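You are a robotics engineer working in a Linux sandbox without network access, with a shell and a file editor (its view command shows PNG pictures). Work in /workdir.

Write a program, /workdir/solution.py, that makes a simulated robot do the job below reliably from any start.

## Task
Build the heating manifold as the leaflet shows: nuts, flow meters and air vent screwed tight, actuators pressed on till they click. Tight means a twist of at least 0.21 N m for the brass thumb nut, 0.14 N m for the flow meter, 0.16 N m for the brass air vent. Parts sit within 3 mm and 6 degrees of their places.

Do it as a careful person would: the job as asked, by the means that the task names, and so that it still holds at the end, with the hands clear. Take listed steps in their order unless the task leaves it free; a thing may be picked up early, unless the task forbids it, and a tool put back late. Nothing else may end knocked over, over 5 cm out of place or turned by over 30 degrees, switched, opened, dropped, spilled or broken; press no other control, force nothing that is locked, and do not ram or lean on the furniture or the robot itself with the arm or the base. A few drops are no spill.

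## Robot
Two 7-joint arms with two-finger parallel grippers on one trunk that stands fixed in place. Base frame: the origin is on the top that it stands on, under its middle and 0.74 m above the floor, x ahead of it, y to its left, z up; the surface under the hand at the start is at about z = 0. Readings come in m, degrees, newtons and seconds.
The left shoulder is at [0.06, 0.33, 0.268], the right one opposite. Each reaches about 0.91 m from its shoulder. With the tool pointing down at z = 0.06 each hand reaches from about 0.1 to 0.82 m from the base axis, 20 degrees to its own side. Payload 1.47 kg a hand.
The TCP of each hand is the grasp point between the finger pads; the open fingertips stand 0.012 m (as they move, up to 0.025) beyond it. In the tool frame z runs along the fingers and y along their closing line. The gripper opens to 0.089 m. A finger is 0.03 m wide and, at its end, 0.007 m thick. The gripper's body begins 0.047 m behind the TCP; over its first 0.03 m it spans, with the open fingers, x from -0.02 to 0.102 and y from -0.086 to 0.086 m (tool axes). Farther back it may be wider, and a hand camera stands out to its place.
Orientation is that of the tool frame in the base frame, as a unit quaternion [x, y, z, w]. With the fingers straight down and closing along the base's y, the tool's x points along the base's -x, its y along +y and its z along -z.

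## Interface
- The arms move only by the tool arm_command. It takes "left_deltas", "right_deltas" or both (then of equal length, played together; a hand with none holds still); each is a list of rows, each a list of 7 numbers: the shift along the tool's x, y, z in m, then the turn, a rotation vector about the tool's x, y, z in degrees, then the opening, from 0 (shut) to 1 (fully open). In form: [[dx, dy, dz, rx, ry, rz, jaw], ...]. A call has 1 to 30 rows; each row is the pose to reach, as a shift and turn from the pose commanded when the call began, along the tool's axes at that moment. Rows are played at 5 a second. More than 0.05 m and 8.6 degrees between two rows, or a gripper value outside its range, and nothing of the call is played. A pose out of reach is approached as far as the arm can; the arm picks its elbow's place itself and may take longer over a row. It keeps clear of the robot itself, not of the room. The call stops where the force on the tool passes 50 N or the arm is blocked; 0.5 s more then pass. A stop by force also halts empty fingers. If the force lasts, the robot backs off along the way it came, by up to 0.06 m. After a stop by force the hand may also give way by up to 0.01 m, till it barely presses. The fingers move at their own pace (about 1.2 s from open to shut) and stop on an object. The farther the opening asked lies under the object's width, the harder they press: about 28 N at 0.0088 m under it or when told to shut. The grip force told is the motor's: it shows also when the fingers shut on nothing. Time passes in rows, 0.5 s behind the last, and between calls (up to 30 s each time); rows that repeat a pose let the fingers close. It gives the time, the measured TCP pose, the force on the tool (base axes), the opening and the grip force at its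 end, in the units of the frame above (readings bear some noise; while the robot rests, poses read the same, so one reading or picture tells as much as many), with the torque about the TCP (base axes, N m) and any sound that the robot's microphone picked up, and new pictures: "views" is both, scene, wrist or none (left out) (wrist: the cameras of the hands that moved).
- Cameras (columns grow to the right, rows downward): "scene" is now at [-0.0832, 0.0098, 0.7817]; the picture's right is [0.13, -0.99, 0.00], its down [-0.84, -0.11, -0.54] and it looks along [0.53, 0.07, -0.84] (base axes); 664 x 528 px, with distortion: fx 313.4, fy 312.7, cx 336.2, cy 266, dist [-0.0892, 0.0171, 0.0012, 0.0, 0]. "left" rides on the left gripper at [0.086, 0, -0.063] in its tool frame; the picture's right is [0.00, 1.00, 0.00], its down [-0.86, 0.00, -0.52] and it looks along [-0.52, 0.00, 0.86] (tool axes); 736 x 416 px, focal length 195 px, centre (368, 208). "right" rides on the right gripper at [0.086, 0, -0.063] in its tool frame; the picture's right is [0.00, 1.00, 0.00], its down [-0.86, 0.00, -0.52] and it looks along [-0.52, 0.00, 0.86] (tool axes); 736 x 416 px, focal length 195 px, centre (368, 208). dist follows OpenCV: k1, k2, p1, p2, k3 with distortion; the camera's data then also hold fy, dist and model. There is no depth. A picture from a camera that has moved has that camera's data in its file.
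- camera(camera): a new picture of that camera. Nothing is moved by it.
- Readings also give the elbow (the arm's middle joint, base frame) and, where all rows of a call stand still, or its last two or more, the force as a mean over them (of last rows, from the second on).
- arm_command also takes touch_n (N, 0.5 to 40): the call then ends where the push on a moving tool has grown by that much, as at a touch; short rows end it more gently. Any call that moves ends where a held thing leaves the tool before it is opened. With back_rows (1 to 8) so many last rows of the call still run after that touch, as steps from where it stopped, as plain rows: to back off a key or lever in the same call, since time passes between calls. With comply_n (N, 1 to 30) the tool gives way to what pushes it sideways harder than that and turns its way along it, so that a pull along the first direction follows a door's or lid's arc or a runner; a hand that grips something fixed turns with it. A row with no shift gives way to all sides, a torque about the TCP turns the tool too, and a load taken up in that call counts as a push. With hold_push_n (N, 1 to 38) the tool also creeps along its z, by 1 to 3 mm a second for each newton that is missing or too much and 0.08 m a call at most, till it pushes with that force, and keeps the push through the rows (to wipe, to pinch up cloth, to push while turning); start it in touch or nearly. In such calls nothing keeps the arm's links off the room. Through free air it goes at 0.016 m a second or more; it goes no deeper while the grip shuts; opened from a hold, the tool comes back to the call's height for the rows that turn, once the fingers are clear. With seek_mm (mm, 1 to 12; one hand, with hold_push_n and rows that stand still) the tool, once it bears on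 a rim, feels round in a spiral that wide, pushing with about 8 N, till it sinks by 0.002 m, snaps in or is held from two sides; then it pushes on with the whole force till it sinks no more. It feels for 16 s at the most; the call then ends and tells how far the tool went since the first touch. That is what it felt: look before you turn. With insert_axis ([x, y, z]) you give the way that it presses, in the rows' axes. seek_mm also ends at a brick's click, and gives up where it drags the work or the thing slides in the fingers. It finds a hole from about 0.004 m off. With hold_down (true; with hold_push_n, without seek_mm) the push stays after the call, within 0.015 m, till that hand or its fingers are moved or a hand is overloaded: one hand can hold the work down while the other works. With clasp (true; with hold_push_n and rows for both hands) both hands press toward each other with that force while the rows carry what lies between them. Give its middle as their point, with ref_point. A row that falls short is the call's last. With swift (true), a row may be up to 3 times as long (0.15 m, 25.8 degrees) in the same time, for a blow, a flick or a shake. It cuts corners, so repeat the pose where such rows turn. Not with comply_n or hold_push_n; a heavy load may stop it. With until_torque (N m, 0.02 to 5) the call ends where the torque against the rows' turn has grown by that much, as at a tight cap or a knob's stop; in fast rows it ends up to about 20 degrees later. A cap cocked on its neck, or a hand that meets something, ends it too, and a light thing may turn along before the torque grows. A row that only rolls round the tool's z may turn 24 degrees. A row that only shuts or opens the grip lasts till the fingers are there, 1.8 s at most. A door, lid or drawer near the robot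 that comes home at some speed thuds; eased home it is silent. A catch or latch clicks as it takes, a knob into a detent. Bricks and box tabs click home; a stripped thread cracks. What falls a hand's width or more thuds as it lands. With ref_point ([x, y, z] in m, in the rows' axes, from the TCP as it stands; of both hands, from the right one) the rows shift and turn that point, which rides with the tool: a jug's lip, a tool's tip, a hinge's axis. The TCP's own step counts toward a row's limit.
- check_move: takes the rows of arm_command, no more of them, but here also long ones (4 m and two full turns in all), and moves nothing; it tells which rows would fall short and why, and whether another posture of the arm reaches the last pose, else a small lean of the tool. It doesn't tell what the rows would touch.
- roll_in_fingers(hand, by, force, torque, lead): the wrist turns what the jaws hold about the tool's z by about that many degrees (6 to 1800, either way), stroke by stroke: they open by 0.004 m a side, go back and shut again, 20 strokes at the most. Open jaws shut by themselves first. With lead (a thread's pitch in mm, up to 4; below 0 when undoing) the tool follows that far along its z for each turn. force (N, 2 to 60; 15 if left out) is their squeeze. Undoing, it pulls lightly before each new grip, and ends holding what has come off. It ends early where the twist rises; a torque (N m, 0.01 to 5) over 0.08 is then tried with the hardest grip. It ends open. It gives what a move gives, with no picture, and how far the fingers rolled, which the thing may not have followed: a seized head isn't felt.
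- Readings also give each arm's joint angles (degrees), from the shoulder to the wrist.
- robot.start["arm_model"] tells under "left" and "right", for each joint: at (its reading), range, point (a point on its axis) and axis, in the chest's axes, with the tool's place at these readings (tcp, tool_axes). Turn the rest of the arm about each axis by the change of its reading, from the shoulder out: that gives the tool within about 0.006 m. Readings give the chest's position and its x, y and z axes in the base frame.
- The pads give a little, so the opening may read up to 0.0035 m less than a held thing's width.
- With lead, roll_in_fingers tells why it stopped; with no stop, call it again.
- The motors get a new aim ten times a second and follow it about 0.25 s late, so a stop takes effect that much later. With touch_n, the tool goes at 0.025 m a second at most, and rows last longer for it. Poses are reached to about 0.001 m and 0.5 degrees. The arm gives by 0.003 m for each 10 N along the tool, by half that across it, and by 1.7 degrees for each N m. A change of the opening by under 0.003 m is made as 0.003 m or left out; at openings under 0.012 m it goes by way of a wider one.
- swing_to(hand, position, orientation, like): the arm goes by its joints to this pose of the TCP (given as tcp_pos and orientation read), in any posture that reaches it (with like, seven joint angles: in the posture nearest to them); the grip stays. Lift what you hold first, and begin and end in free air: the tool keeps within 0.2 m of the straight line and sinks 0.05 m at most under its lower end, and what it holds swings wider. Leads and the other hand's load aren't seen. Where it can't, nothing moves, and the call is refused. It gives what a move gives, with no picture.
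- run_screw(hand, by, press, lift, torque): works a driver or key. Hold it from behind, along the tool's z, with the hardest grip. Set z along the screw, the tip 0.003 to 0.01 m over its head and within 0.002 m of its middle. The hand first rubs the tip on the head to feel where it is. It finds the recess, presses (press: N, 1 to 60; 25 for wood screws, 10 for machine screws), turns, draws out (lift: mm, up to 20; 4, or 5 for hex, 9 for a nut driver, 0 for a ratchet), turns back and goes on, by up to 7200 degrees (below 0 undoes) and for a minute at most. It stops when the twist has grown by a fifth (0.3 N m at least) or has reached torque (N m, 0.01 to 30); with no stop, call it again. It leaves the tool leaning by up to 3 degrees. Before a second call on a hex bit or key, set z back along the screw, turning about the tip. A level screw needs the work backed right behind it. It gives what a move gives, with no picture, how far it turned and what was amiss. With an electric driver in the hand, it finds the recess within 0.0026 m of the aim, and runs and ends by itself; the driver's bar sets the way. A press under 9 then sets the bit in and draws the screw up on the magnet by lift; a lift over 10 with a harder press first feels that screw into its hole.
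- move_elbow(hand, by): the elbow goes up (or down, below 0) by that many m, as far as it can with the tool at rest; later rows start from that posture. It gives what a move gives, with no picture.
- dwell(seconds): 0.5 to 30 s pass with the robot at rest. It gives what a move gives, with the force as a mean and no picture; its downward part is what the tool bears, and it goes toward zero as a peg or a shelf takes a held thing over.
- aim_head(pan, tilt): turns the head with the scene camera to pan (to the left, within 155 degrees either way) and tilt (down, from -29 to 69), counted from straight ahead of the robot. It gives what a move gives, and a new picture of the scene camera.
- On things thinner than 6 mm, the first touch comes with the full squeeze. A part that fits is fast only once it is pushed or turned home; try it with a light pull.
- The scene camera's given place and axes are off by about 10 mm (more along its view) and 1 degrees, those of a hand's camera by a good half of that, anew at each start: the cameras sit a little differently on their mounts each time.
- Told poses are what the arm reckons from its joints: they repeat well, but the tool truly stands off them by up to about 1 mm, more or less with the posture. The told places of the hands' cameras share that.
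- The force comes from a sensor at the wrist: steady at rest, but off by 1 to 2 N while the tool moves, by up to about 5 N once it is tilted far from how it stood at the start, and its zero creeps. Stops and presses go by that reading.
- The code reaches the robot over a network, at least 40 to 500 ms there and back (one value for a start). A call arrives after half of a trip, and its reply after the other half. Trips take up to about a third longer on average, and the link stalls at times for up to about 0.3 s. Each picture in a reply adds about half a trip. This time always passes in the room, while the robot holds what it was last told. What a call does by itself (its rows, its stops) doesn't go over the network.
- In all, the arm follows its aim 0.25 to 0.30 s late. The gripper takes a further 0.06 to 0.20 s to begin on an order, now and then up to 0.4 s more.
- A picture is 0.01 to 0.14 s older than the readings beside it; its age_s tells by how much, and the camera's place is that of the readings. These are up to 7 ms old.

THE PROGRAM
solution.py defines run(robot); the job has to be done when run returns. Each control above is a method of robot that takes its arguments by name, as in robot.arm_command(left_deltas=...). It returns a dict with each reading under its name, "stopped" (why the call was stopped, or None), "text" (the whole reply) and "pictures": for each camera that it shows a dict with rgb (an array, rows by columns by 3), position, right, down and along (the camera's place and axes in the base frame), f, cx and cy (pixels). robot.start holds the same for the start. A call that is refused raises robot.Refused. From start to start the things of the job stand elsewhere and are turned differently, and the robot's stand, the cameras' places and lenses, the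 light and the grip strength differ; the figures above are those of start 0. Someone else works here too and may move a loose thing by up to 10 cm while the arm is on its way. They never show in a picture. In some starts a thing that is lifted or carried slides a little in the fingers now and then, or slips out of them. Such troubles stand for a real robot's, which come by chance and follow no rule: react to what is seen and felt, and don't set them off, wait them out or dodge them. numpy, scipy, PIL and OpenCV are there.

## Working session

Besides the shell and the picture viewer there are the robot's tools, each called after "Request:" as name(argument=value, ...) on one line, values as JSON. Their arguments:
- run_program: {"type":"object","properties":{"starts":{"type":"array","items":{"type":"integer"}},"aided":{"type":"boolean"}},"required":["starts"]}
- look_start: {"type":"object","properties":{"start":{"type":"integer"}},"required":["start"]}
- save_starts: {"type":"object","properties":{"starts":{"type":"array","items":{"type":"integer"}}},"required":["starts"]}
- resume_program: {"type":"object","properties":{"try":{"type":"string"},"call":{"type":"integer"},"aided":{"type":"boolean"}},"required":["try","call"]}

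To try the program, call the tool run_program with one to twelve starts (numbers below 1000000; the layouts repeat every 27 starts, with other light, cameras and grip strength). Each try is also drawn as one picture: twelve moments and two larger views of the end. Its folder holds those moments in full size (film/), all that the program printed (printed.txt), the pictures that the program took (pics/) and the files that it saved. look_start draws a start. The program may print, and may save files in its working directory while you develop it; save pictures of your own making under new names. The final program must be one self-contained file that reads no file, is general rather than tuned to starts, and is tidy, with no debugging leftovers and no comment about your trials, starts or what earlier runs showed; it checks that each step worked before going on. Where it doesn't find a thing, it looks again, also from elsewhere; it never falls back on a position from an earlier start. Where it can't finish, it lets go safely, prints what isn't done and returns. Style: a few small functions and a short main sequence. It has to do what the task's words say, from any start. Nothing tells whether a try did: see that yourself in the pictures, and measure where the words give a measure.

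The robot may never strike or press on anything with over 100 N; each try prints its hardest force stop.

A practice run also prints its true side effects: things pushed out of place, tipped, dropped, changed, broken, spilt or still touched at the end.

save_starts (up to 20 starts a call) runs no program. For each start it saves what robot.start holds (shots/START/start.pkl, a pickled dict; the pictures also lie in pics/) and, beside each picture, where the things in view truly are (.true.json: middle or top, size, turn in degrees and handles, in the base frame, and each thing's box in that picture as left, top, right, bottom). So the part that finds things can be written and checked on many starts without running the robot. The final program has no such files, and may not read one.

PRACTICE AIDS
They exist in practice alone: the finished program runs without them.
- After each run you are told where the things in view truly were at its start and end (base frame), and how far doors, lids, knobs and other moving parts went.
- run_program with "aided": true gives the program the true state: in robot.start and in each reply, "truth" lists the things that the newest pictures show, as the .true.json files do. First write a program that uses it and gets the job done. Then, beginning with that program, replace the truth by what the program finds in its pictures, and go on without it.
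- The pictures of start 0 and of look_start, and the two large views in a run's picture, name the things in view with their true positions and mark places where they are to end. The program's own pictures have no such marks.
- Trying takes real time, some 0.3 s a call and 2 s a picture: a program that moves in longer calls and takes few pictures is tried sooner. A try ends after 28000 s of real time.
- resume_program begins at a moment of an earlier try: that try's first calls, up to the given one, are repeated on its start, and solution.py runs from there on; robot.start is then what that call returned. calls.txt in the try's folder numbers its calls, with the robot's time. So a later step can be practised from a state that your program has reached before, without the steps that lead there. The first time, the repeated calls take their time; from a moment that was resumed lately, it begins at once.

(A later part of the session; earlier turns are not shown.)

View /tmp/o.png

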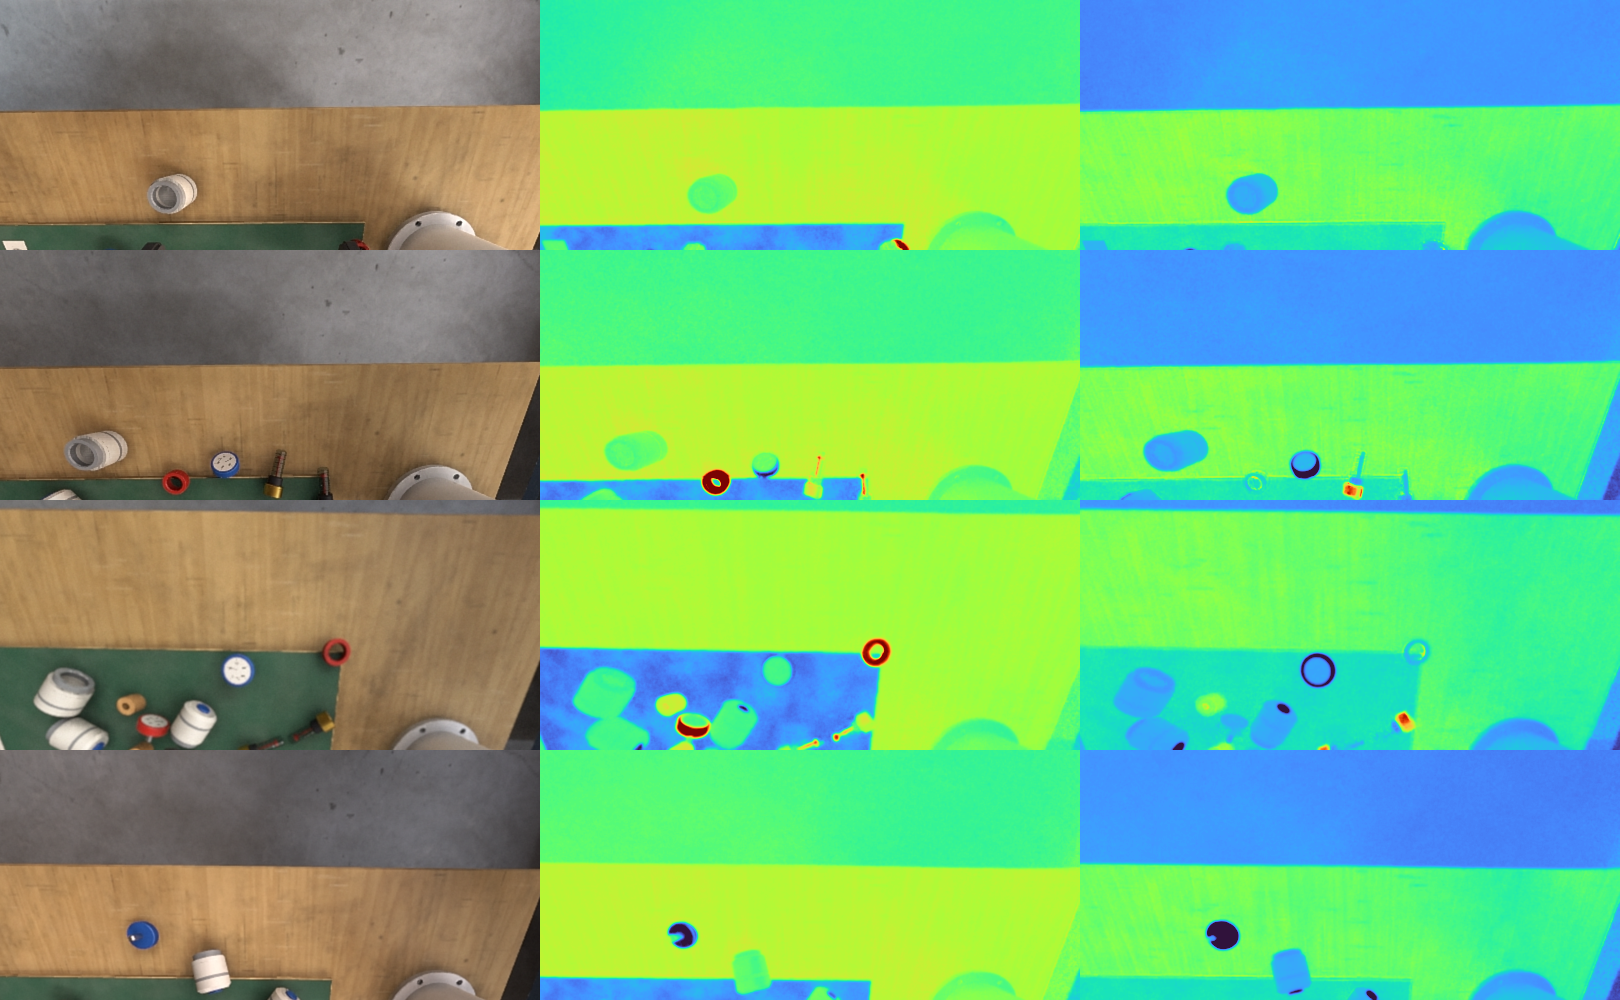

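```bash
cd /workdir; ls dev runs; cat dev/build.py dev/p0_head.py dev/p1_shapes.py
```

```text
dev:
__pycache__
ba.py
base.py
build.py
geo.py
p0_head.py
p1_shapes.py
p2_see.py
p3_arm.py
rec.py
sheet.py
up.py

runs:
002_start1
004_start0
005_start0
006_start0
007_start0
008_start0
009_start15
009_start3
009_start5
009_start6
import glob
def source(): return ''.join(open(f).read() for f in sorted(glob.glob('/workdir/dev/p[0-9]_*.py')))
if __name__=='__main__': open('/workdir/dev/sol.py','w').write(source())
"""Builds the heating manifold of the leaflet with two arms, guided by the hand cameras."""
import cv2
import numpy as np
from scipy.spatial.transform import Rotation

MM = 0.001
X, Y, Z = np.eye(3)
FULL_OPEN = 0.0888


class Trouble(Exception):
    """A step did not work out; whoever catches this looks again and tries anew."""


# ---------------------------------------------------------------- poses

def unit(v):
    return v / (np.linalg.norm(v, axis=-1, keepdims=True) + 1e-12)


def spin(axis, degrees):
    return cv2.Rodrigues(unit(np.asarray(axis, float)) * np.radians(degrees))[0]


def rotvec(R):
    return Rotation.from_matrix(R).as_rotvec()


def angle(a, b):
    return np.degrees(np.arccos(np.clip(unit(a) @ unit(b), -1, 1)))


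def turn_onto(a, b):
    """The shortest turn that takes direction a to direction b."""
    axis = np.cross(a, b)
    if np.linalg.norm(axis) < 1e-9:
        axis = np.cross(a, X if abs(unit(a)[0]) < 0.9 else Y)
    return spin(axis, angle(a, b))


class Pose:
    def __init__(self, p=(0, 0, 0), R=np.eye(3)):
        self.p, self.R = np.array(p, float), np.array(R, float)

    def __matmul__(self, other):
        return Pose(self.p + self.R @ other.p, self.R @ other.R)

    def __call__(self, points):
        return np.asarray(points) @ self.R.T + self.p

    def inv(self):
        return Pose(-self.R.T @ self.p, self.R.T)

    def local(self, points):
        return (np.asarray(points) - self.p) @ self.R

    def shifted(self, by):
        return Pose(self.p + by, self.R)

    def nudged(self, step):
        """Shifted by step[:3] and turned by the rotation vector step[3:], both in its own axes."""
        return self @ Pose(step[:3], cv2.Rodrigues(np.array(step[3:], float))[0])

    def step_to(self, other):
        return np.r_[self.local(other.p), rotvec(self.R.T @ other.R)]

    @property
    def axis(self):
        return self.R[:, 2]


def pointing_down(heading, lean=0.0):
    """Tool axes. At heading 0 the camera is on the robot's side; a lean above 0 lowers the camera."""
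    return spin(Z, heading) @ spin(Y, -lean).T @ np.diag([-1.0, 1.0, -1.0])


# ---------------------------------------------------------------- shapes (given in mm, kept in m)

class Round:
    """A piece turned about an upright axis; `bore` hollows it and `taper` is its radius at the top."""

    def __init__(self, look, bottom, top, radius, taper=None, bore=0.0, x=0.0, y=0.0):
        self.look, self.centre = look, np.array([x, y, 0]) * MM
        self.bottom, self.top, self.bore = bottom * MM, top * MM, bore * MM
        self.radii = np.array([radius, taper or radius]) * MM
        self.flat = top - bottom < 0.5

    def circle(self, radius, z, spacing):
        count = max(8, int(2 * np.pi * radius / spacing))
        a = np.arange(count) * 2 * np.pi / count
        out = np.stack([np.cos(a), np.sin(a), 0 * a], 1)
        return self.centre + out * radius + Z * z, out

    def creases(self, spacing):
        rims = [(self.radii[1], self.top)] + [(self.radii[0], self.bottom)] * (not self.flat)
        rims += [(self.bore, z) for _, z in rims if self.bore]
        return [(p, np.cross(Z, out)) for p, out in (self.circle(r, z, spacing) for r, z in rims)]

    def limbs(self, eye, spacing):
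        if self.top - self.bottom < 4 * MM:
            return []
        count = max(2, int((self.top - self.bottom) / spacing))
        share = (np.arange(count)[:, None] + 0.5) / count
        dx, dy = (eye - self.centre)[:2]
        half = np.arccos(min(1.0, self.radii[0] / (np.hypot(dx, dy) + 1e-9)))
        found = []
        for a in np.arctan2(dy, dx) + np.array([half, -half]):
            low, high = (np.array([r * np.cos(a), r * np.sin(a), z]) for r, z in zip(self.radii, (self.bottom, self.top)))
            found.append((self.centre + low + share * (high - low), np.tile(unit(high - low), (count, 1))))
        return found

    def skin(self, spacing):
        found = []
        count = int(np.ceil((self.top - self.bottom) / spacing)) * (not self.flat)
        for share in (np.arange(count) + 0.5) / max(count, 1):
            radius = self.radii @ [1 - share, share]
            p, out = self.circle(radius, self.bottom + share * (self.top - self.bottom), spacing)
            found.append((p, out, 2 * np.pi * radius * (self.top - self.bottom) / count / len(p)))
        for outer, z, way in [(self.radii[1], self.top, Z), (self.radii[0], self.bottom, -Z)][:2 - self.flat]:
            count = int(np.ceil((outer - self.bore) / spacing))
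            for radius in self.bore + (np.arange(count) + 0.5) / count * (outer - self.bore):
                p, out = self.circle(radius, z, spacing)
                found.append((p, 0 * out + way, 2 * np.pi * radius * (outer - self.bore) / count / len(p)))
        return found

    def span(self, start, way, radius):
        s = start[:, :2] - self.centre[:2]
        a, b = (way[:, :2] ** 2).sum(1) + 1e-18, (s * way[:, :2]).sum(1)
        root = np.sqrt(np.maximum(b * b - a * ((s * s).sum(1) - radius ** 2), 0))
        return (-b - root) / a, (-b + root) / a

    def cuts(self, start, way, slack):
        """Which of the segments from start to start + way pass through this piece."""
        if self.flat:
            return np.zeros(len(start), bool)
        enter, leave = self.span(start, way, self.radii.min() - slack)
        t = (np.array([[self.bottom + slack], [self.top - slack]]) - start[:, 2]) / (way[:, 2] + 1e-12)
        enter, leave = np.maximum(np.maximum(enter, t.min(0)), 0), np.minimum(np.minimum(leave, t.max(0)), 1)
        if not self.bore:
            return enter < leave
        inner = self.span(start, way, self.bore + slack)
        return (enter < leave) & ((enter < inner[0]) | (leave > inner[1]))

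    def distance(self, points):
        out = np.linalg.norm((points - self.centre)[..., :2], axis=-1) - self.radii.max()
        over = np.abs(points[..., 2] - (self.top + self.bottom) / 2) - (self.top - self.bottom) / 2
        return np.hypot(np.maximum(out, 0), np.maximum(over, 0)) + np.minimum(np.maximum(out, over), 0)


class Block:
    """A box; one without thickness is a printed patch. Only sharp ones are fitted by their edges."""

    def __init__(self, look, xs, ys, zs, sharp=True):
        self.look, self.sharp = look, sharp
        self.low, self.high = np.sort([xs, ys, zs], axis=1).T * MM
        self.size = self.high - self.low

    def grid(self, axes, spacing):
        """Points spread along the given axes, at both ends of the others."""
        ticks = []
        for k in range(3):
            count = max(1, int(round(self.size[k] / spacing)))
            spread = self.low[k] + (np.arange(count) + 0.5) / count * self.size[k]
            ticks.append(spread if k in axes else np.unique([self.low[k], self.high[k]]))
        return np.stack(np.meshgrid(*ticks), -1).reshape(-1, 3)

    def creases(self, spacing):
        lines = [(self.grid([k], spacing), k) for k in range(3) if self.size[k] > 2.5 * MM and self.sharp]
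        return [(p, 0 * p + np.eye(3)[k]) for p, k in lines]

    def limbs(self, eye, spacing):
        return []

    def skin(self, spacing):
        found = []
        for k in range(3):
            across = [j for j in range(3) if j != k]
            if self.size[across].min() > 0:
                p = self.grid(across, spacing)
                side = np.sign(p[:, [k]] - (self.low + self.high)[k] / 2) if self.size[k] else np.sign(p[:, [k]])
                found.append((p, side * np.eye(3)[k], self.size[across].prod() * (1 + bool(self.size[k])) / len(p)))
        return found

    def cuts(self, start, way, slack):
        if self.size.min() <= 2 * slack:
            return np.zeros(len(start), bool)
        t = (np.array([self.low + slack, self.high - slack])[:, None] - start) / (way + 1e-12)
        return np.maximum(t.min(0).max(1), 0) < np.minimum(t.max(0).min(1), 1)

    def distance(self, points):
        out = np.abs(points - (self.low + self.high) / 2) - self.size / 2
        return np.linalg.norm(np.maximum(out, 0), axis=-1) + np.minimum(out.max(-1), 0)


class Shape:
    """Pieces in one frame; a later piece covers the skin of an earlier one."""

    def __init__(self, *pieces, spacing=3.0):
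        self.pieces, self.spacing = pieces, spacing * MM
        self.creases = [line for piece in pieces for line in piece.creases(self.spacing)]
        points, normals, areas, looks = [], [], [], []
        for k, piece in enumerate(pieces):
            for p, n, area in piece.skin(1.4 * self.spacing):
                bare = np.ones(len(p), bool)
                for j, other in enumerate(pieces):
                    if j != k:
                        bare &= other.distance(p + n * 0.3 * MM * (j < k)) > 0.1 * MM * (j > k)
                points.append(p[bare])
                normals.append(n[bare])
                areas += [area] * bare.sum()
                looks += [piece.look] * bare.sum()
        self.points, self.normals = np.vstack(points), np.vstack(normals)
        self.areas, self.looks = np.array(areas), np.array(looks)
        self.middle = (self.points.min(0) + self.points.max(0)) / 2
        self.reach = np.linalg.norm(self.points - self.middle, axis=1).max()

    def hides(self, points, eye, slack=0.3 * MM):
        return np.any([piece.cuts(points, eye - points, slack) for piece in self.pieces if piece.look != "clear"], 0)

    def distance(self, points):
        return np.min([piece.distance(points) for piece in self.pieces], 0)

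    def outline(self, eye):
        """Points and directions of the edges that show from the eye."""
        lines = self.creases + [line for piece in self.pieces for line in piece.limbs(eye, self.spacing)]
        points, tangents = (np.vstack(part) for part in zip(*lines))
        shown = ~self.hides(points, eye)
        return points[shown], tangents[shown]


def bar_shape(colour):
    """Along x lies the bar, with the thermometer well at +x; z points up from its axis."""
    pieces = [Block("steel", (-142, 142), (-16, 16), (-12, 12)), Block("steel", (-142, 142), (-12, 12), (-16, 16)),
              Block("steel", (-142, 142), (-14.3, 14.3), (-14.3, 14.3), sharp=False),
              Round("brass", 16, 37, 9, bore=4, x=WELL), Round("brass", 16, 19, 14, x=VENT_PORT)]
    pieces.append(Round("brass", 19, 28, 6.5, x=VENT_PORT) if colour == "red" else Round("brass", 19, 25, 9, x=VENT_PORT))
    for x in PORTS:
        pieces += [Round("brass", -38, -16, 10, x=x), Round("brass", 16, 19, 14, x=x)]
        pieces.append(Round("brass", 19, 31, 8, x=x) if colour == "red" else Round("brass", 19, 31, 12.5, x=x))
    for s in (-1, 1):
        pieces += [Block("brass", (142 * s, 155 * s), (-14, 14), (-12, 12), sharp=False),
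                   Block(colour, (-70, 70), (16 * s, 16 * s), (-6, 6)),
                   Block(colour, (105 * s, 109 * s), (-13, 13), (16.3, 16.3))]
        pieces += [Block(colour, (105 * s, 109 * s), (y, y), (-12, 12)) for y in (-16.3, 16.3)]
    return Shape(*pieces, spacing=5)


def base_shape():
    """The origin is the middle of the plate's top."""
    pieces = [Block("plate", (-85, 85), (-150, 150), (-4, 0))]
    for s, colour in ((1, "red"), (-1, "blue")):
        pieces += [Block(colour, (69 * s, 81 * s), (-70, 70), (0.2, 0.2)), Block(colour, (7 * s, 21 * s), (-25, 25), (0.2, 0.2)),
                   Block("steel", (-71, 71), (78 * s, 98 * s), (0, 31), sharp=False), Round("steel", 31, 90, 3, y=STUD * s)]
        pieces += [Block("steel", (x, x + 6), (78 * s, 98 * s), (31, 50), sharp=False) for x in (-67.5, -28.5, 22.5, 61.5)]
    return Shape(*pieces, spacing=5)


def thermometer_shape(colour):
    return Shape(Round("steel", 0, 19, 3.5), Round(colour, 19, 31, 18), Round("white", 31, 31, 15))


def fingertip(opening):
    """How far the fingertips stand beyond the TCP: they swing on 55 mm links."""
    return np.sqrt(0.055 ** 2 - (opening / 2 - 0.009) ** 2) - 0.030


def hand_pieces(opening):
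    tip, gap = fingertip(opening) / MM, opening / 2 / MM
    pieces = [Block("white", (-34, 34), (-54, 54), (-150, -47))]
    for s in (-1, 1):
        pieces += [Block("black", (-half, half), (s * (gap + inner), s * (gap + outer)), (tip - far, tip - near))
                   for half, inner, outer, near, far in
                   ((15, 0, 7, 0, 14), (15, 0, 12, 14, 42), (16, 0, 22, 42, 56), (12, 0, 36, 56, 66), (12, 0, 50, 66, 85))]
    return pieces


PORTS, WELL, VENT_PORT, STUD, BAR_OFFSET = (-50, 0, 50), 127, -127, 88, 45
SHAPES = {
    "base": base_shape(),
    "red bar": bar_shape("red"),
    "blue bar": bar_shape("blue"),
    "strap": Shape(Block("steel", (-66, 66), (-10, 10), (0, 10)), Block("steel", (-66, -62), (-10, 10), (-5, 0), False),
                   Block("steel", (62, 66), (-10, 10), (-5, 0), False), Round("black", 10, 10, 4)),
    "nut": Shape(Round("brass", 0, 14, 14), Round("black", 14, 14, 3)),
    "meter": Shape(Round("brass", 0, 15, 13), Round("black", 15, 27, 9), Round("clear", 27, 62, 7)),
    "collar": Shape(Round("red", 0, 13, 15.5, bore=10.5)),
    "vent": Shape(Round("brass", 0, 11, 11), Round("brass", 11, 48, 15), Round("black", 48, 56, 4)),
    "actuator": Shape(Round("grey", 0, 8, 18), Round("white", 8, 31, 21), Round("grey", 31, 34, 21), Round("white", 34, 46, 21),
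                      Round("white", 46, 50, 21, 16), Round("blue", 50.5, 50.5, 9)),
    "red thermometer": thermometer_shape("red"),
    "blue thermometer": thermometer_shape("blue"),
}
```

```bash
cd /workdir; cat dev/p2_see.py dev/p3_arm.py dev/rec.py solution.py
```

```text
# ---------------------------------------------------------------- pictures

CAMERA = Pose([0.086, 0, -0.063], np.array([[0, 1, 0], [-0.8557, 0, -0.5175], [-0.5175, 0, 0.8557]]).T)


def sample(image, uv):
    flat = np.ascontiguousarray(uv.reshape(-1, 2), np.float32)
    count = len(flat)
    flat = np.resize(flat, (count // 1024 + 1, 1024, 2))
    values = cv2.remap(image, flat, None, cv2.INTER_LINEAR, borderMode=cv2.BORDER_REPLICATE)
    return values.reshape(-1, *image.shape[2:])[:count].reshape(*uv.shape[:-1], *image.shape[2:])


class Picture:
    """A hand camera's picture; `mount` is how the camera truly sits, from where it is told to be."""

    def __init__(self, data, opening, mount):
        axes = np.array([data["right"], data["down"], data["along"]]).T
        self.told = Pose(data["position"], Rotation.from_matrix(axes).as_matrix())
        self.tool, self.camera = self.told @ CAMERA.inv(), self.told @ mount
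        self.focal, self.centre = data["f"], np.array([data["cx"], data["cy"]]) - 0.5
        self.rgb = data["rgb"]
        self.tones = np.sqrt(self.rgb.astype(np.float32) / 255)
        self.hand = hand_pieces(opening)

    def project(self, points, camera=None):
        q = (camera or self.camera).local(points)
        return self.centre + self.focal * q[..., :2] / np.maximum(q[..., 2:], 1e-3)

    def rays(self, uv):
        q = (np.asarray(uv) - self.centre) / self.focal
        return unit(np.concatenate([q, np.ones_like(q[..., :1])], -1) @ self.camera.R.T)

    def on_level(self, uv, z):
        way = self.rays(uv)
        return self.camera.p + way * (z - self.camera.p[2]) / np.minimum(way[..., 2:], -1e-3)

    def shows(self, points, others=(), margin=1.0 * MM):
        """Which points are in the picture and behind neither the hand nor one of the other things."""
        uv = self.project(points)
        shown = ((uv > 3) & (uv < np.array(self.rgb.shape[1::-1]) - 4)).all(-1)
        near, eye = self.tool.local(points), self.tool.local(self.camera.p)
        if (uv[:, 1] > 215).any():
            for piece in self.hand:
                shown &= ~piece.cuts(near, eye - near, -margin)
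        for other in others:
            eye = other.pose.local(self.camera.p)
            way = unit(other.pose.local(points) - eye)
            if len(way) and np.linalg.norm(np.cross(other.shape.middle - eye, way), axis=1).min() < other.shape.reach:
                shown &= ~other.shape.hides(other.pose.local(points), eye)
        return shown

    def outline(self, shape, pose, others=()):
        """The shape's edges that show: their points in its frame, and their places and normals in the picture."""
        points, tangents = shape.outline(pose.local(self.camera.p))
        uv = self.project(pose(points))
        along = self.project(pose(points + tangents * MM)) - uv
        length = np.linalg.norm(along, axis=1)
        keep = self.shows(pose(points), others) & (length > 0.25 * length.max(initial=0))
        return points[keep], uv[keep], unit(along[keep][:, ::-1] * [1, -1])

    def edges_near(self, uv, normals, span):
        """For each place, how far along its normal the best edge lies, and how clear that edge is (0 to 1)."""
        steps = np.arange(-span - 1, span + 1.01, 0.5)
        lines = uv[:, None] + steps[:, None] * normals[:, None]
        sideways = normals[:, None, ::-1] * [1, -1]
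        profile = sum(sample(self.tones, lines + k * sideways) for k in (-1, 0, 1)) / 3
        slope = np.linalg.norm(profile[:, 2:] - profile[:, :-2], axis=-1)
        before, here, after = slope[:, :-2], slope[:, 1:-1], slope[:, 2:]
        merit = (here >= before) * (here > after) * here / (here + 0.06) * np.exp(-(steps[2:-2] / span) ** 2)
        rows, best = np.arange(len(uv)), merit.argmax(1)
        a, b, c = before[rows, best], here[rows, best], after[rows, best]
        offset = steps[2:-2][best] + 0.25 * np.clip((a - c) / (a - 2 * b + c - 1e-9), -1, 1)
        return offset, (merit.max(1, initial=0) > 0) * b * b / (b * b + 0.04 ** 2)


class Thing:
    def __init__(self, kind, pose):
        self.kind, self.shape, self.pose = kind, SHAPES[kind], pose

    @property
    def middle(self):
        return self.pose(self.shape.middle)


def solve_edges(measure, count, leeway, spans):
    """Robust Gauss-Newton. measure(x, span) gives a function of the parameters for the edges' misses, and their weights."""
    x = np.zeros(count)
    for span in spans:
        misses, weights = measure(x, span)
        if not len(weights):
            break
        now = misses(x)
        J = np.stack([(misses(x + step) - now) / 1e-5 for step in np.eye(count) * 1e-5], 1)
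        step = np.zeros(count)
        for scale in (0.6 * span, 0.3 * span, 0.3 * span, 0.25 * span):
            w = weights / (1 + ((now + J @ step) / scale) ** 2) ** 2
            stiffness = np.diag(2.0 / np.asarray(leeway, float) ** 2)
            step = np.linalg.solve(J.T @ (J * w[:, None]) + stiffness, -J.T @ (w * now) - stiffness @ x)
        x = x + step
    return x


def calibrate(pictures, base):
    """Fits the camera's mount and the base's pose to pictures of the base from several sides."""
    shape = SHAPES["base"]
    mounts = [picture.camera for picture in pictures]

    def measure(x, span):
        found = []
        for picture, mount in zip(pictures, mounts):
            picture.camera = mount.nudged(x[:6])
            points, uv, normals = picture.outline(shape, base.nudged(x[6:]))
            offset, weight = picture.edges_near(uv, normals, span)
            found.append((picture, mount, points, uv + normals * offset[:, None], normals, weight * (points[:, 2] < MM)))
        misses = lambda y: np.concatenate([((picture.project(base.nudged(y[6:])(points), mount.nudged(y[:6])) - uv) * normals).sum(1)
                                           for picture, mount, points, uv, normals, _ in found])
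        return misses, np.concatenate([f[-1] for f in found])

    x = solve_edges(measure, 12, [0.02] * 3 + [0.03] * 3 + [0.03, 0.03, 0.0002, 1e-4, 1e-4, 0.05], (4, 3, 2, 2, 1.5))
    misses, weights = measure(x, 2)
    return pictures[0].told.inv() @ pictures[0].camera, base.nudged(x[6:]), np.median(np.abs(misses(x)[weights > 0.5]))


# ---------------------------------------------------------------- arms

class Kinematics:
    def __init__(self, start, side):
        model, chest = start["arm_model"][side], np.array(start["chest position"])
        self.zero, self.limits = np.array(model["at"]), np.array(model["range"])
        self.points, self.axes = np.array(model["point"]) + chest, unit(np.array(model["axis"]))
        self.tool = Pose(model["tcp"] + chest, Rotation.from_matrix(np.array(model["tool_axes"]).T).as_matrix())

    def forward(self, joints):
        """The tool's pose, and a point and the axis of each joint."""
        R, t, points, axes = np.eye(3), np.zeros(3), [], []
        for point, axis, by in zip(self.points, self.axes, np.radians(joints - self.zero)):
            points.append(R @ point + t)
            axes.append(R @ axis)
            M = cv2.Rodrigues(axis * by)[0]
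            t, R = t + R @ (point - M @ point), R @ M
        return Pose(t, R) @ self.tool, np.array(points), np.array(axes)

    def solve(self, pose, joints):
        """Joint angles near the given ones, elbow up, that reach the pose; None if there are none."""
        for k in range(40):
            tool, points, axes = self.forward(joints)
            error = np.r_[pose.p - tool.p, 0.2 * rotvec(pose.R @ tool.R.T)]
            if k > 8 and np.linalg.norm(error) < 2e-4:
                return joints
            J = np.vstack([np.cross(axes, tool.p - points).T, 0.2 * axes.T])
            inverse = J.T @ np.linalg.inv(J @ J.T + 1e-4 * np.eye(6))
            upright = -0.5 * np.radians(joints[2]) * np.eye(7)[2] * (k < 8)
            step = inverse @ (error - J @ upright) + upright
            step *= min(1.0, 0.5 / (np.abs(step).max() + 1e-9))
            joints = np.clip(joints + np.degrees(step), self.limits[:, 0] + 8, self.limits[:, 1] - 8)
        return None

    def postures(self, pose):
        """The plain, elbow-up postures that reach the pose."""
        wrist = pose.p - 0.25 * pose.axis - self.points[0]
        swivel = np.degrees(np.arctan2(wrist[1], wrist[0])) * np.sign(self.axes[0, 2])
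        found = []
        for roll in (-110.0, 0.0, 110.0):
            joints = self.solve(pose, np.array([swivel, 0, 0, 110, 0, 75, roll]))
            if joints is not None and all(np.abs(joints - other).max() > 20 for other in found):
                found.append(joints)
        return [q for q in found if abs(q[2]) < 45 and abs(q[4]) < 125 and q[5] > 5]


class Arm:
    def __init__(self, robot, side):
        self.robot, self.side = robot, side
        self.kinematics = Kinematics(robot.start, side)
        self.mount = Pose()
        self.opening = FULL_OPEN
        self.read(robot.start)
        self.aim = self.pose

    def read(self, reply):
        value = lambda name: np.array(reply[f"{self.side}_{name}"], float)
        self.pose = Pose(value("tcp_pos"), Rotation.from_quat(value("orientation")).as_matrix())
        self.joints, self.force, self.torque = value("joint angles"), value("ft_force"), value("torque")
        self.width, self.squeeze = float(value("grip_width")), float(value("grasp_force"))
        self.reply = reply
        return reply

    def play(self, poses, **options):
        """Plays the poses as rows; returns why it stopped early, or None."""
        while poses:
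            batch, poses = poses[:30], poses[30:]
            steps = [self.aim.step_to(pose) for pose in batch]
            rows = [[*s[:3].tolist(), *np.degrees(s[3:]).tolist(), self.opening / FULL_OPEN] for s in steps]
            reply = self.read(self.robot.arm_command(**{f"{self.side}_deltas": rows}, **options))
            self.aim = batch[-1]
            off = self.aim.step_to(self.pose)
            if reply["stopped"] or np.linalg.norm(off[:3]) > 4 * MM:
                self.aim = self.pose
                return reply["stopped"] or ("fell short" if "hold_push_n" not in options else None)
            if not options:
                self.aim = self.aim.nudged(0.3 * off)
        return None

    def line(self, goal, step=0.04, start=None):
        start = start or self.aim
        turn = rotvec(start.R.T @ goal.R)
        count = int(max(np.linalg.norm(goal.p - start.p) / step, np.degrees(np.linalg.norm(turn)) / 8)) + 1
        return [Pose(start.p + (goal.p - start.p) * k / count, start.R @ cv2.Rodrigues(turn * k / count)[0])
                for k in range(1, count + 1)]

    def move(self, goal, step=0.04, **options):
        return self.play(self.line(goal, step), **options)

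    def grip(self, opening):
        self.opening = float(np.clip(opening, 0, FULL_OPEN))
        self.play([self.aim])

    def posture_for(self, pose):
        found = self.kinematics.postures(pose)
        return min(found, key=lambda q: np.abs(q - self.joints).max()) if found else None

    def swing(self, goal, joints):
        try:
            self.read(self.robot.swing_to(hand=self.side, position=goal.p.tolist(), like=joints.tolist(),
                                          orientation=Rotation.from_matrix(goal.R).as_quat().tolist()))
        except self.robot.Refused as refusal:
            raise Trouble(f"the {self.side} arm cannot swing there: {refusal}")
        self.aim = self.pose if self.reply["stopped"] else goal

    def travel(self, goal, height=0.0):
        """Rises to the height, crosses over while the wrist turns the way its joints allow, and comes down."""
        first, last = (pose.shifted(Z * max(0, height - pose.p[2])) for pose in (self.aim, goal))
        joints = self.posture_for(last)
        if joints is None:
            raise Trouble(f"out of the {self.side} arm's reach")
        if abs(self.joints[2] - joints[2]) > 35:
            self.move(first)
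            self.swing(last, joints)
            path = []
        else:
            begin = self.kinematics.solve(first, self.joints)
            begin = self.joints if begin is None else begin
            count = int(max(np.abs(joints - begin).max() / 30, 1))
            turns = [self.kinematics.forward(begin + (joints - begin) * k / count)[0].R for k in range(1, count)]
            stops = [Pose(first.p + (last.p - first.p) * (k + 1) / count, R) for k, R in enumerate(turns)]
            path = self.line(first) if first.p[2] > self.aim.p[2] + MM else []
            for stop in stops + [last]:
                path += self.line(stop, start=path[-1] if path else None)
        if last.p[2] > goal.p[2] + MM:
            path += self.line(goal, start=last)
        why = self.play(path + [goal])
        if why:
            raise Trouble(f"the {self.side} arm was held up: {why}")
import pickle,time,numpy as np
class Rec:
    """development proxy: logs every call"""
    def __init__(s,robot):
        s._r=robot;s.start=robot.start;s.Refused=robot.Refused;s.n=0;s.f=open('calls.pkl','wb');s._dump(('start',{},robot.start));s.t0=time.time()
    def _dump(s,x):
        pickle.dump(x,s.f);s.f.flush()
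    def __getattr__(s,name):
        fn=getattr(s._r,name)
        def call(**kw):
            try: r=fn(**kw)
            except s.Refused as e:
                s._dump((name,kw,{'refused':str(e)}));raise
            s.n+=1;s.last=r;s._dump((name,kw,r));return r
        return call
def calls(path):
    f=open(path+'/calls.pkl','rb');out=[]
    while True:
        try: out.append(pickle.load(f))
        except EOFError: return out
import sys; sys.path.insert(0,'/workdir/dev')
exec(open('/workdir/dev/p0_head.py').read()+open('/workdir/dev/p3_arm.py').read())
from rec import *
def run(robot):
    robot=Rec(robot)
    L,R=Arm(robot,'left'),Arm(robot,'right')
    def eye(x,y,z,h,lean):
        Q=pointing_down(h,lean);return Pose(np.array([x,y,z])-Q@[0.086,0,-0.063],Q)
    for A,s in ((L,1),(R,-1)):
        y0=0.03
        for x,y,z,h,lean in ((0.27,y0,0.26,0,0),(0.36,y0+s*0.10,0.25,-90,12),(0.46,y0,0.26,-180,18),(0.38,y0-s*0.07,0.25,-270,18),
            (0.2,y0+s*0.1,0.26,-180,15),(0.26,s*0.3,0.26,-180,15),(0.3,s*0.48,0.26,-90,15),(0.46,s*0.42,0.26,-90,15),(0.44,s*0.24,0.26,-90,15)):
            try: A.travel(eye(x,y,z,h*s,lean))
            except Trouble as e: print(A.side,x,y,h,e);continue
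            robot.camera(camera=A.side)
        A.travel(eye(0.36,s*0.45,0.32,-90*s,0))
    print('real',time.time()-robot.t0,robot.last['time'])
```

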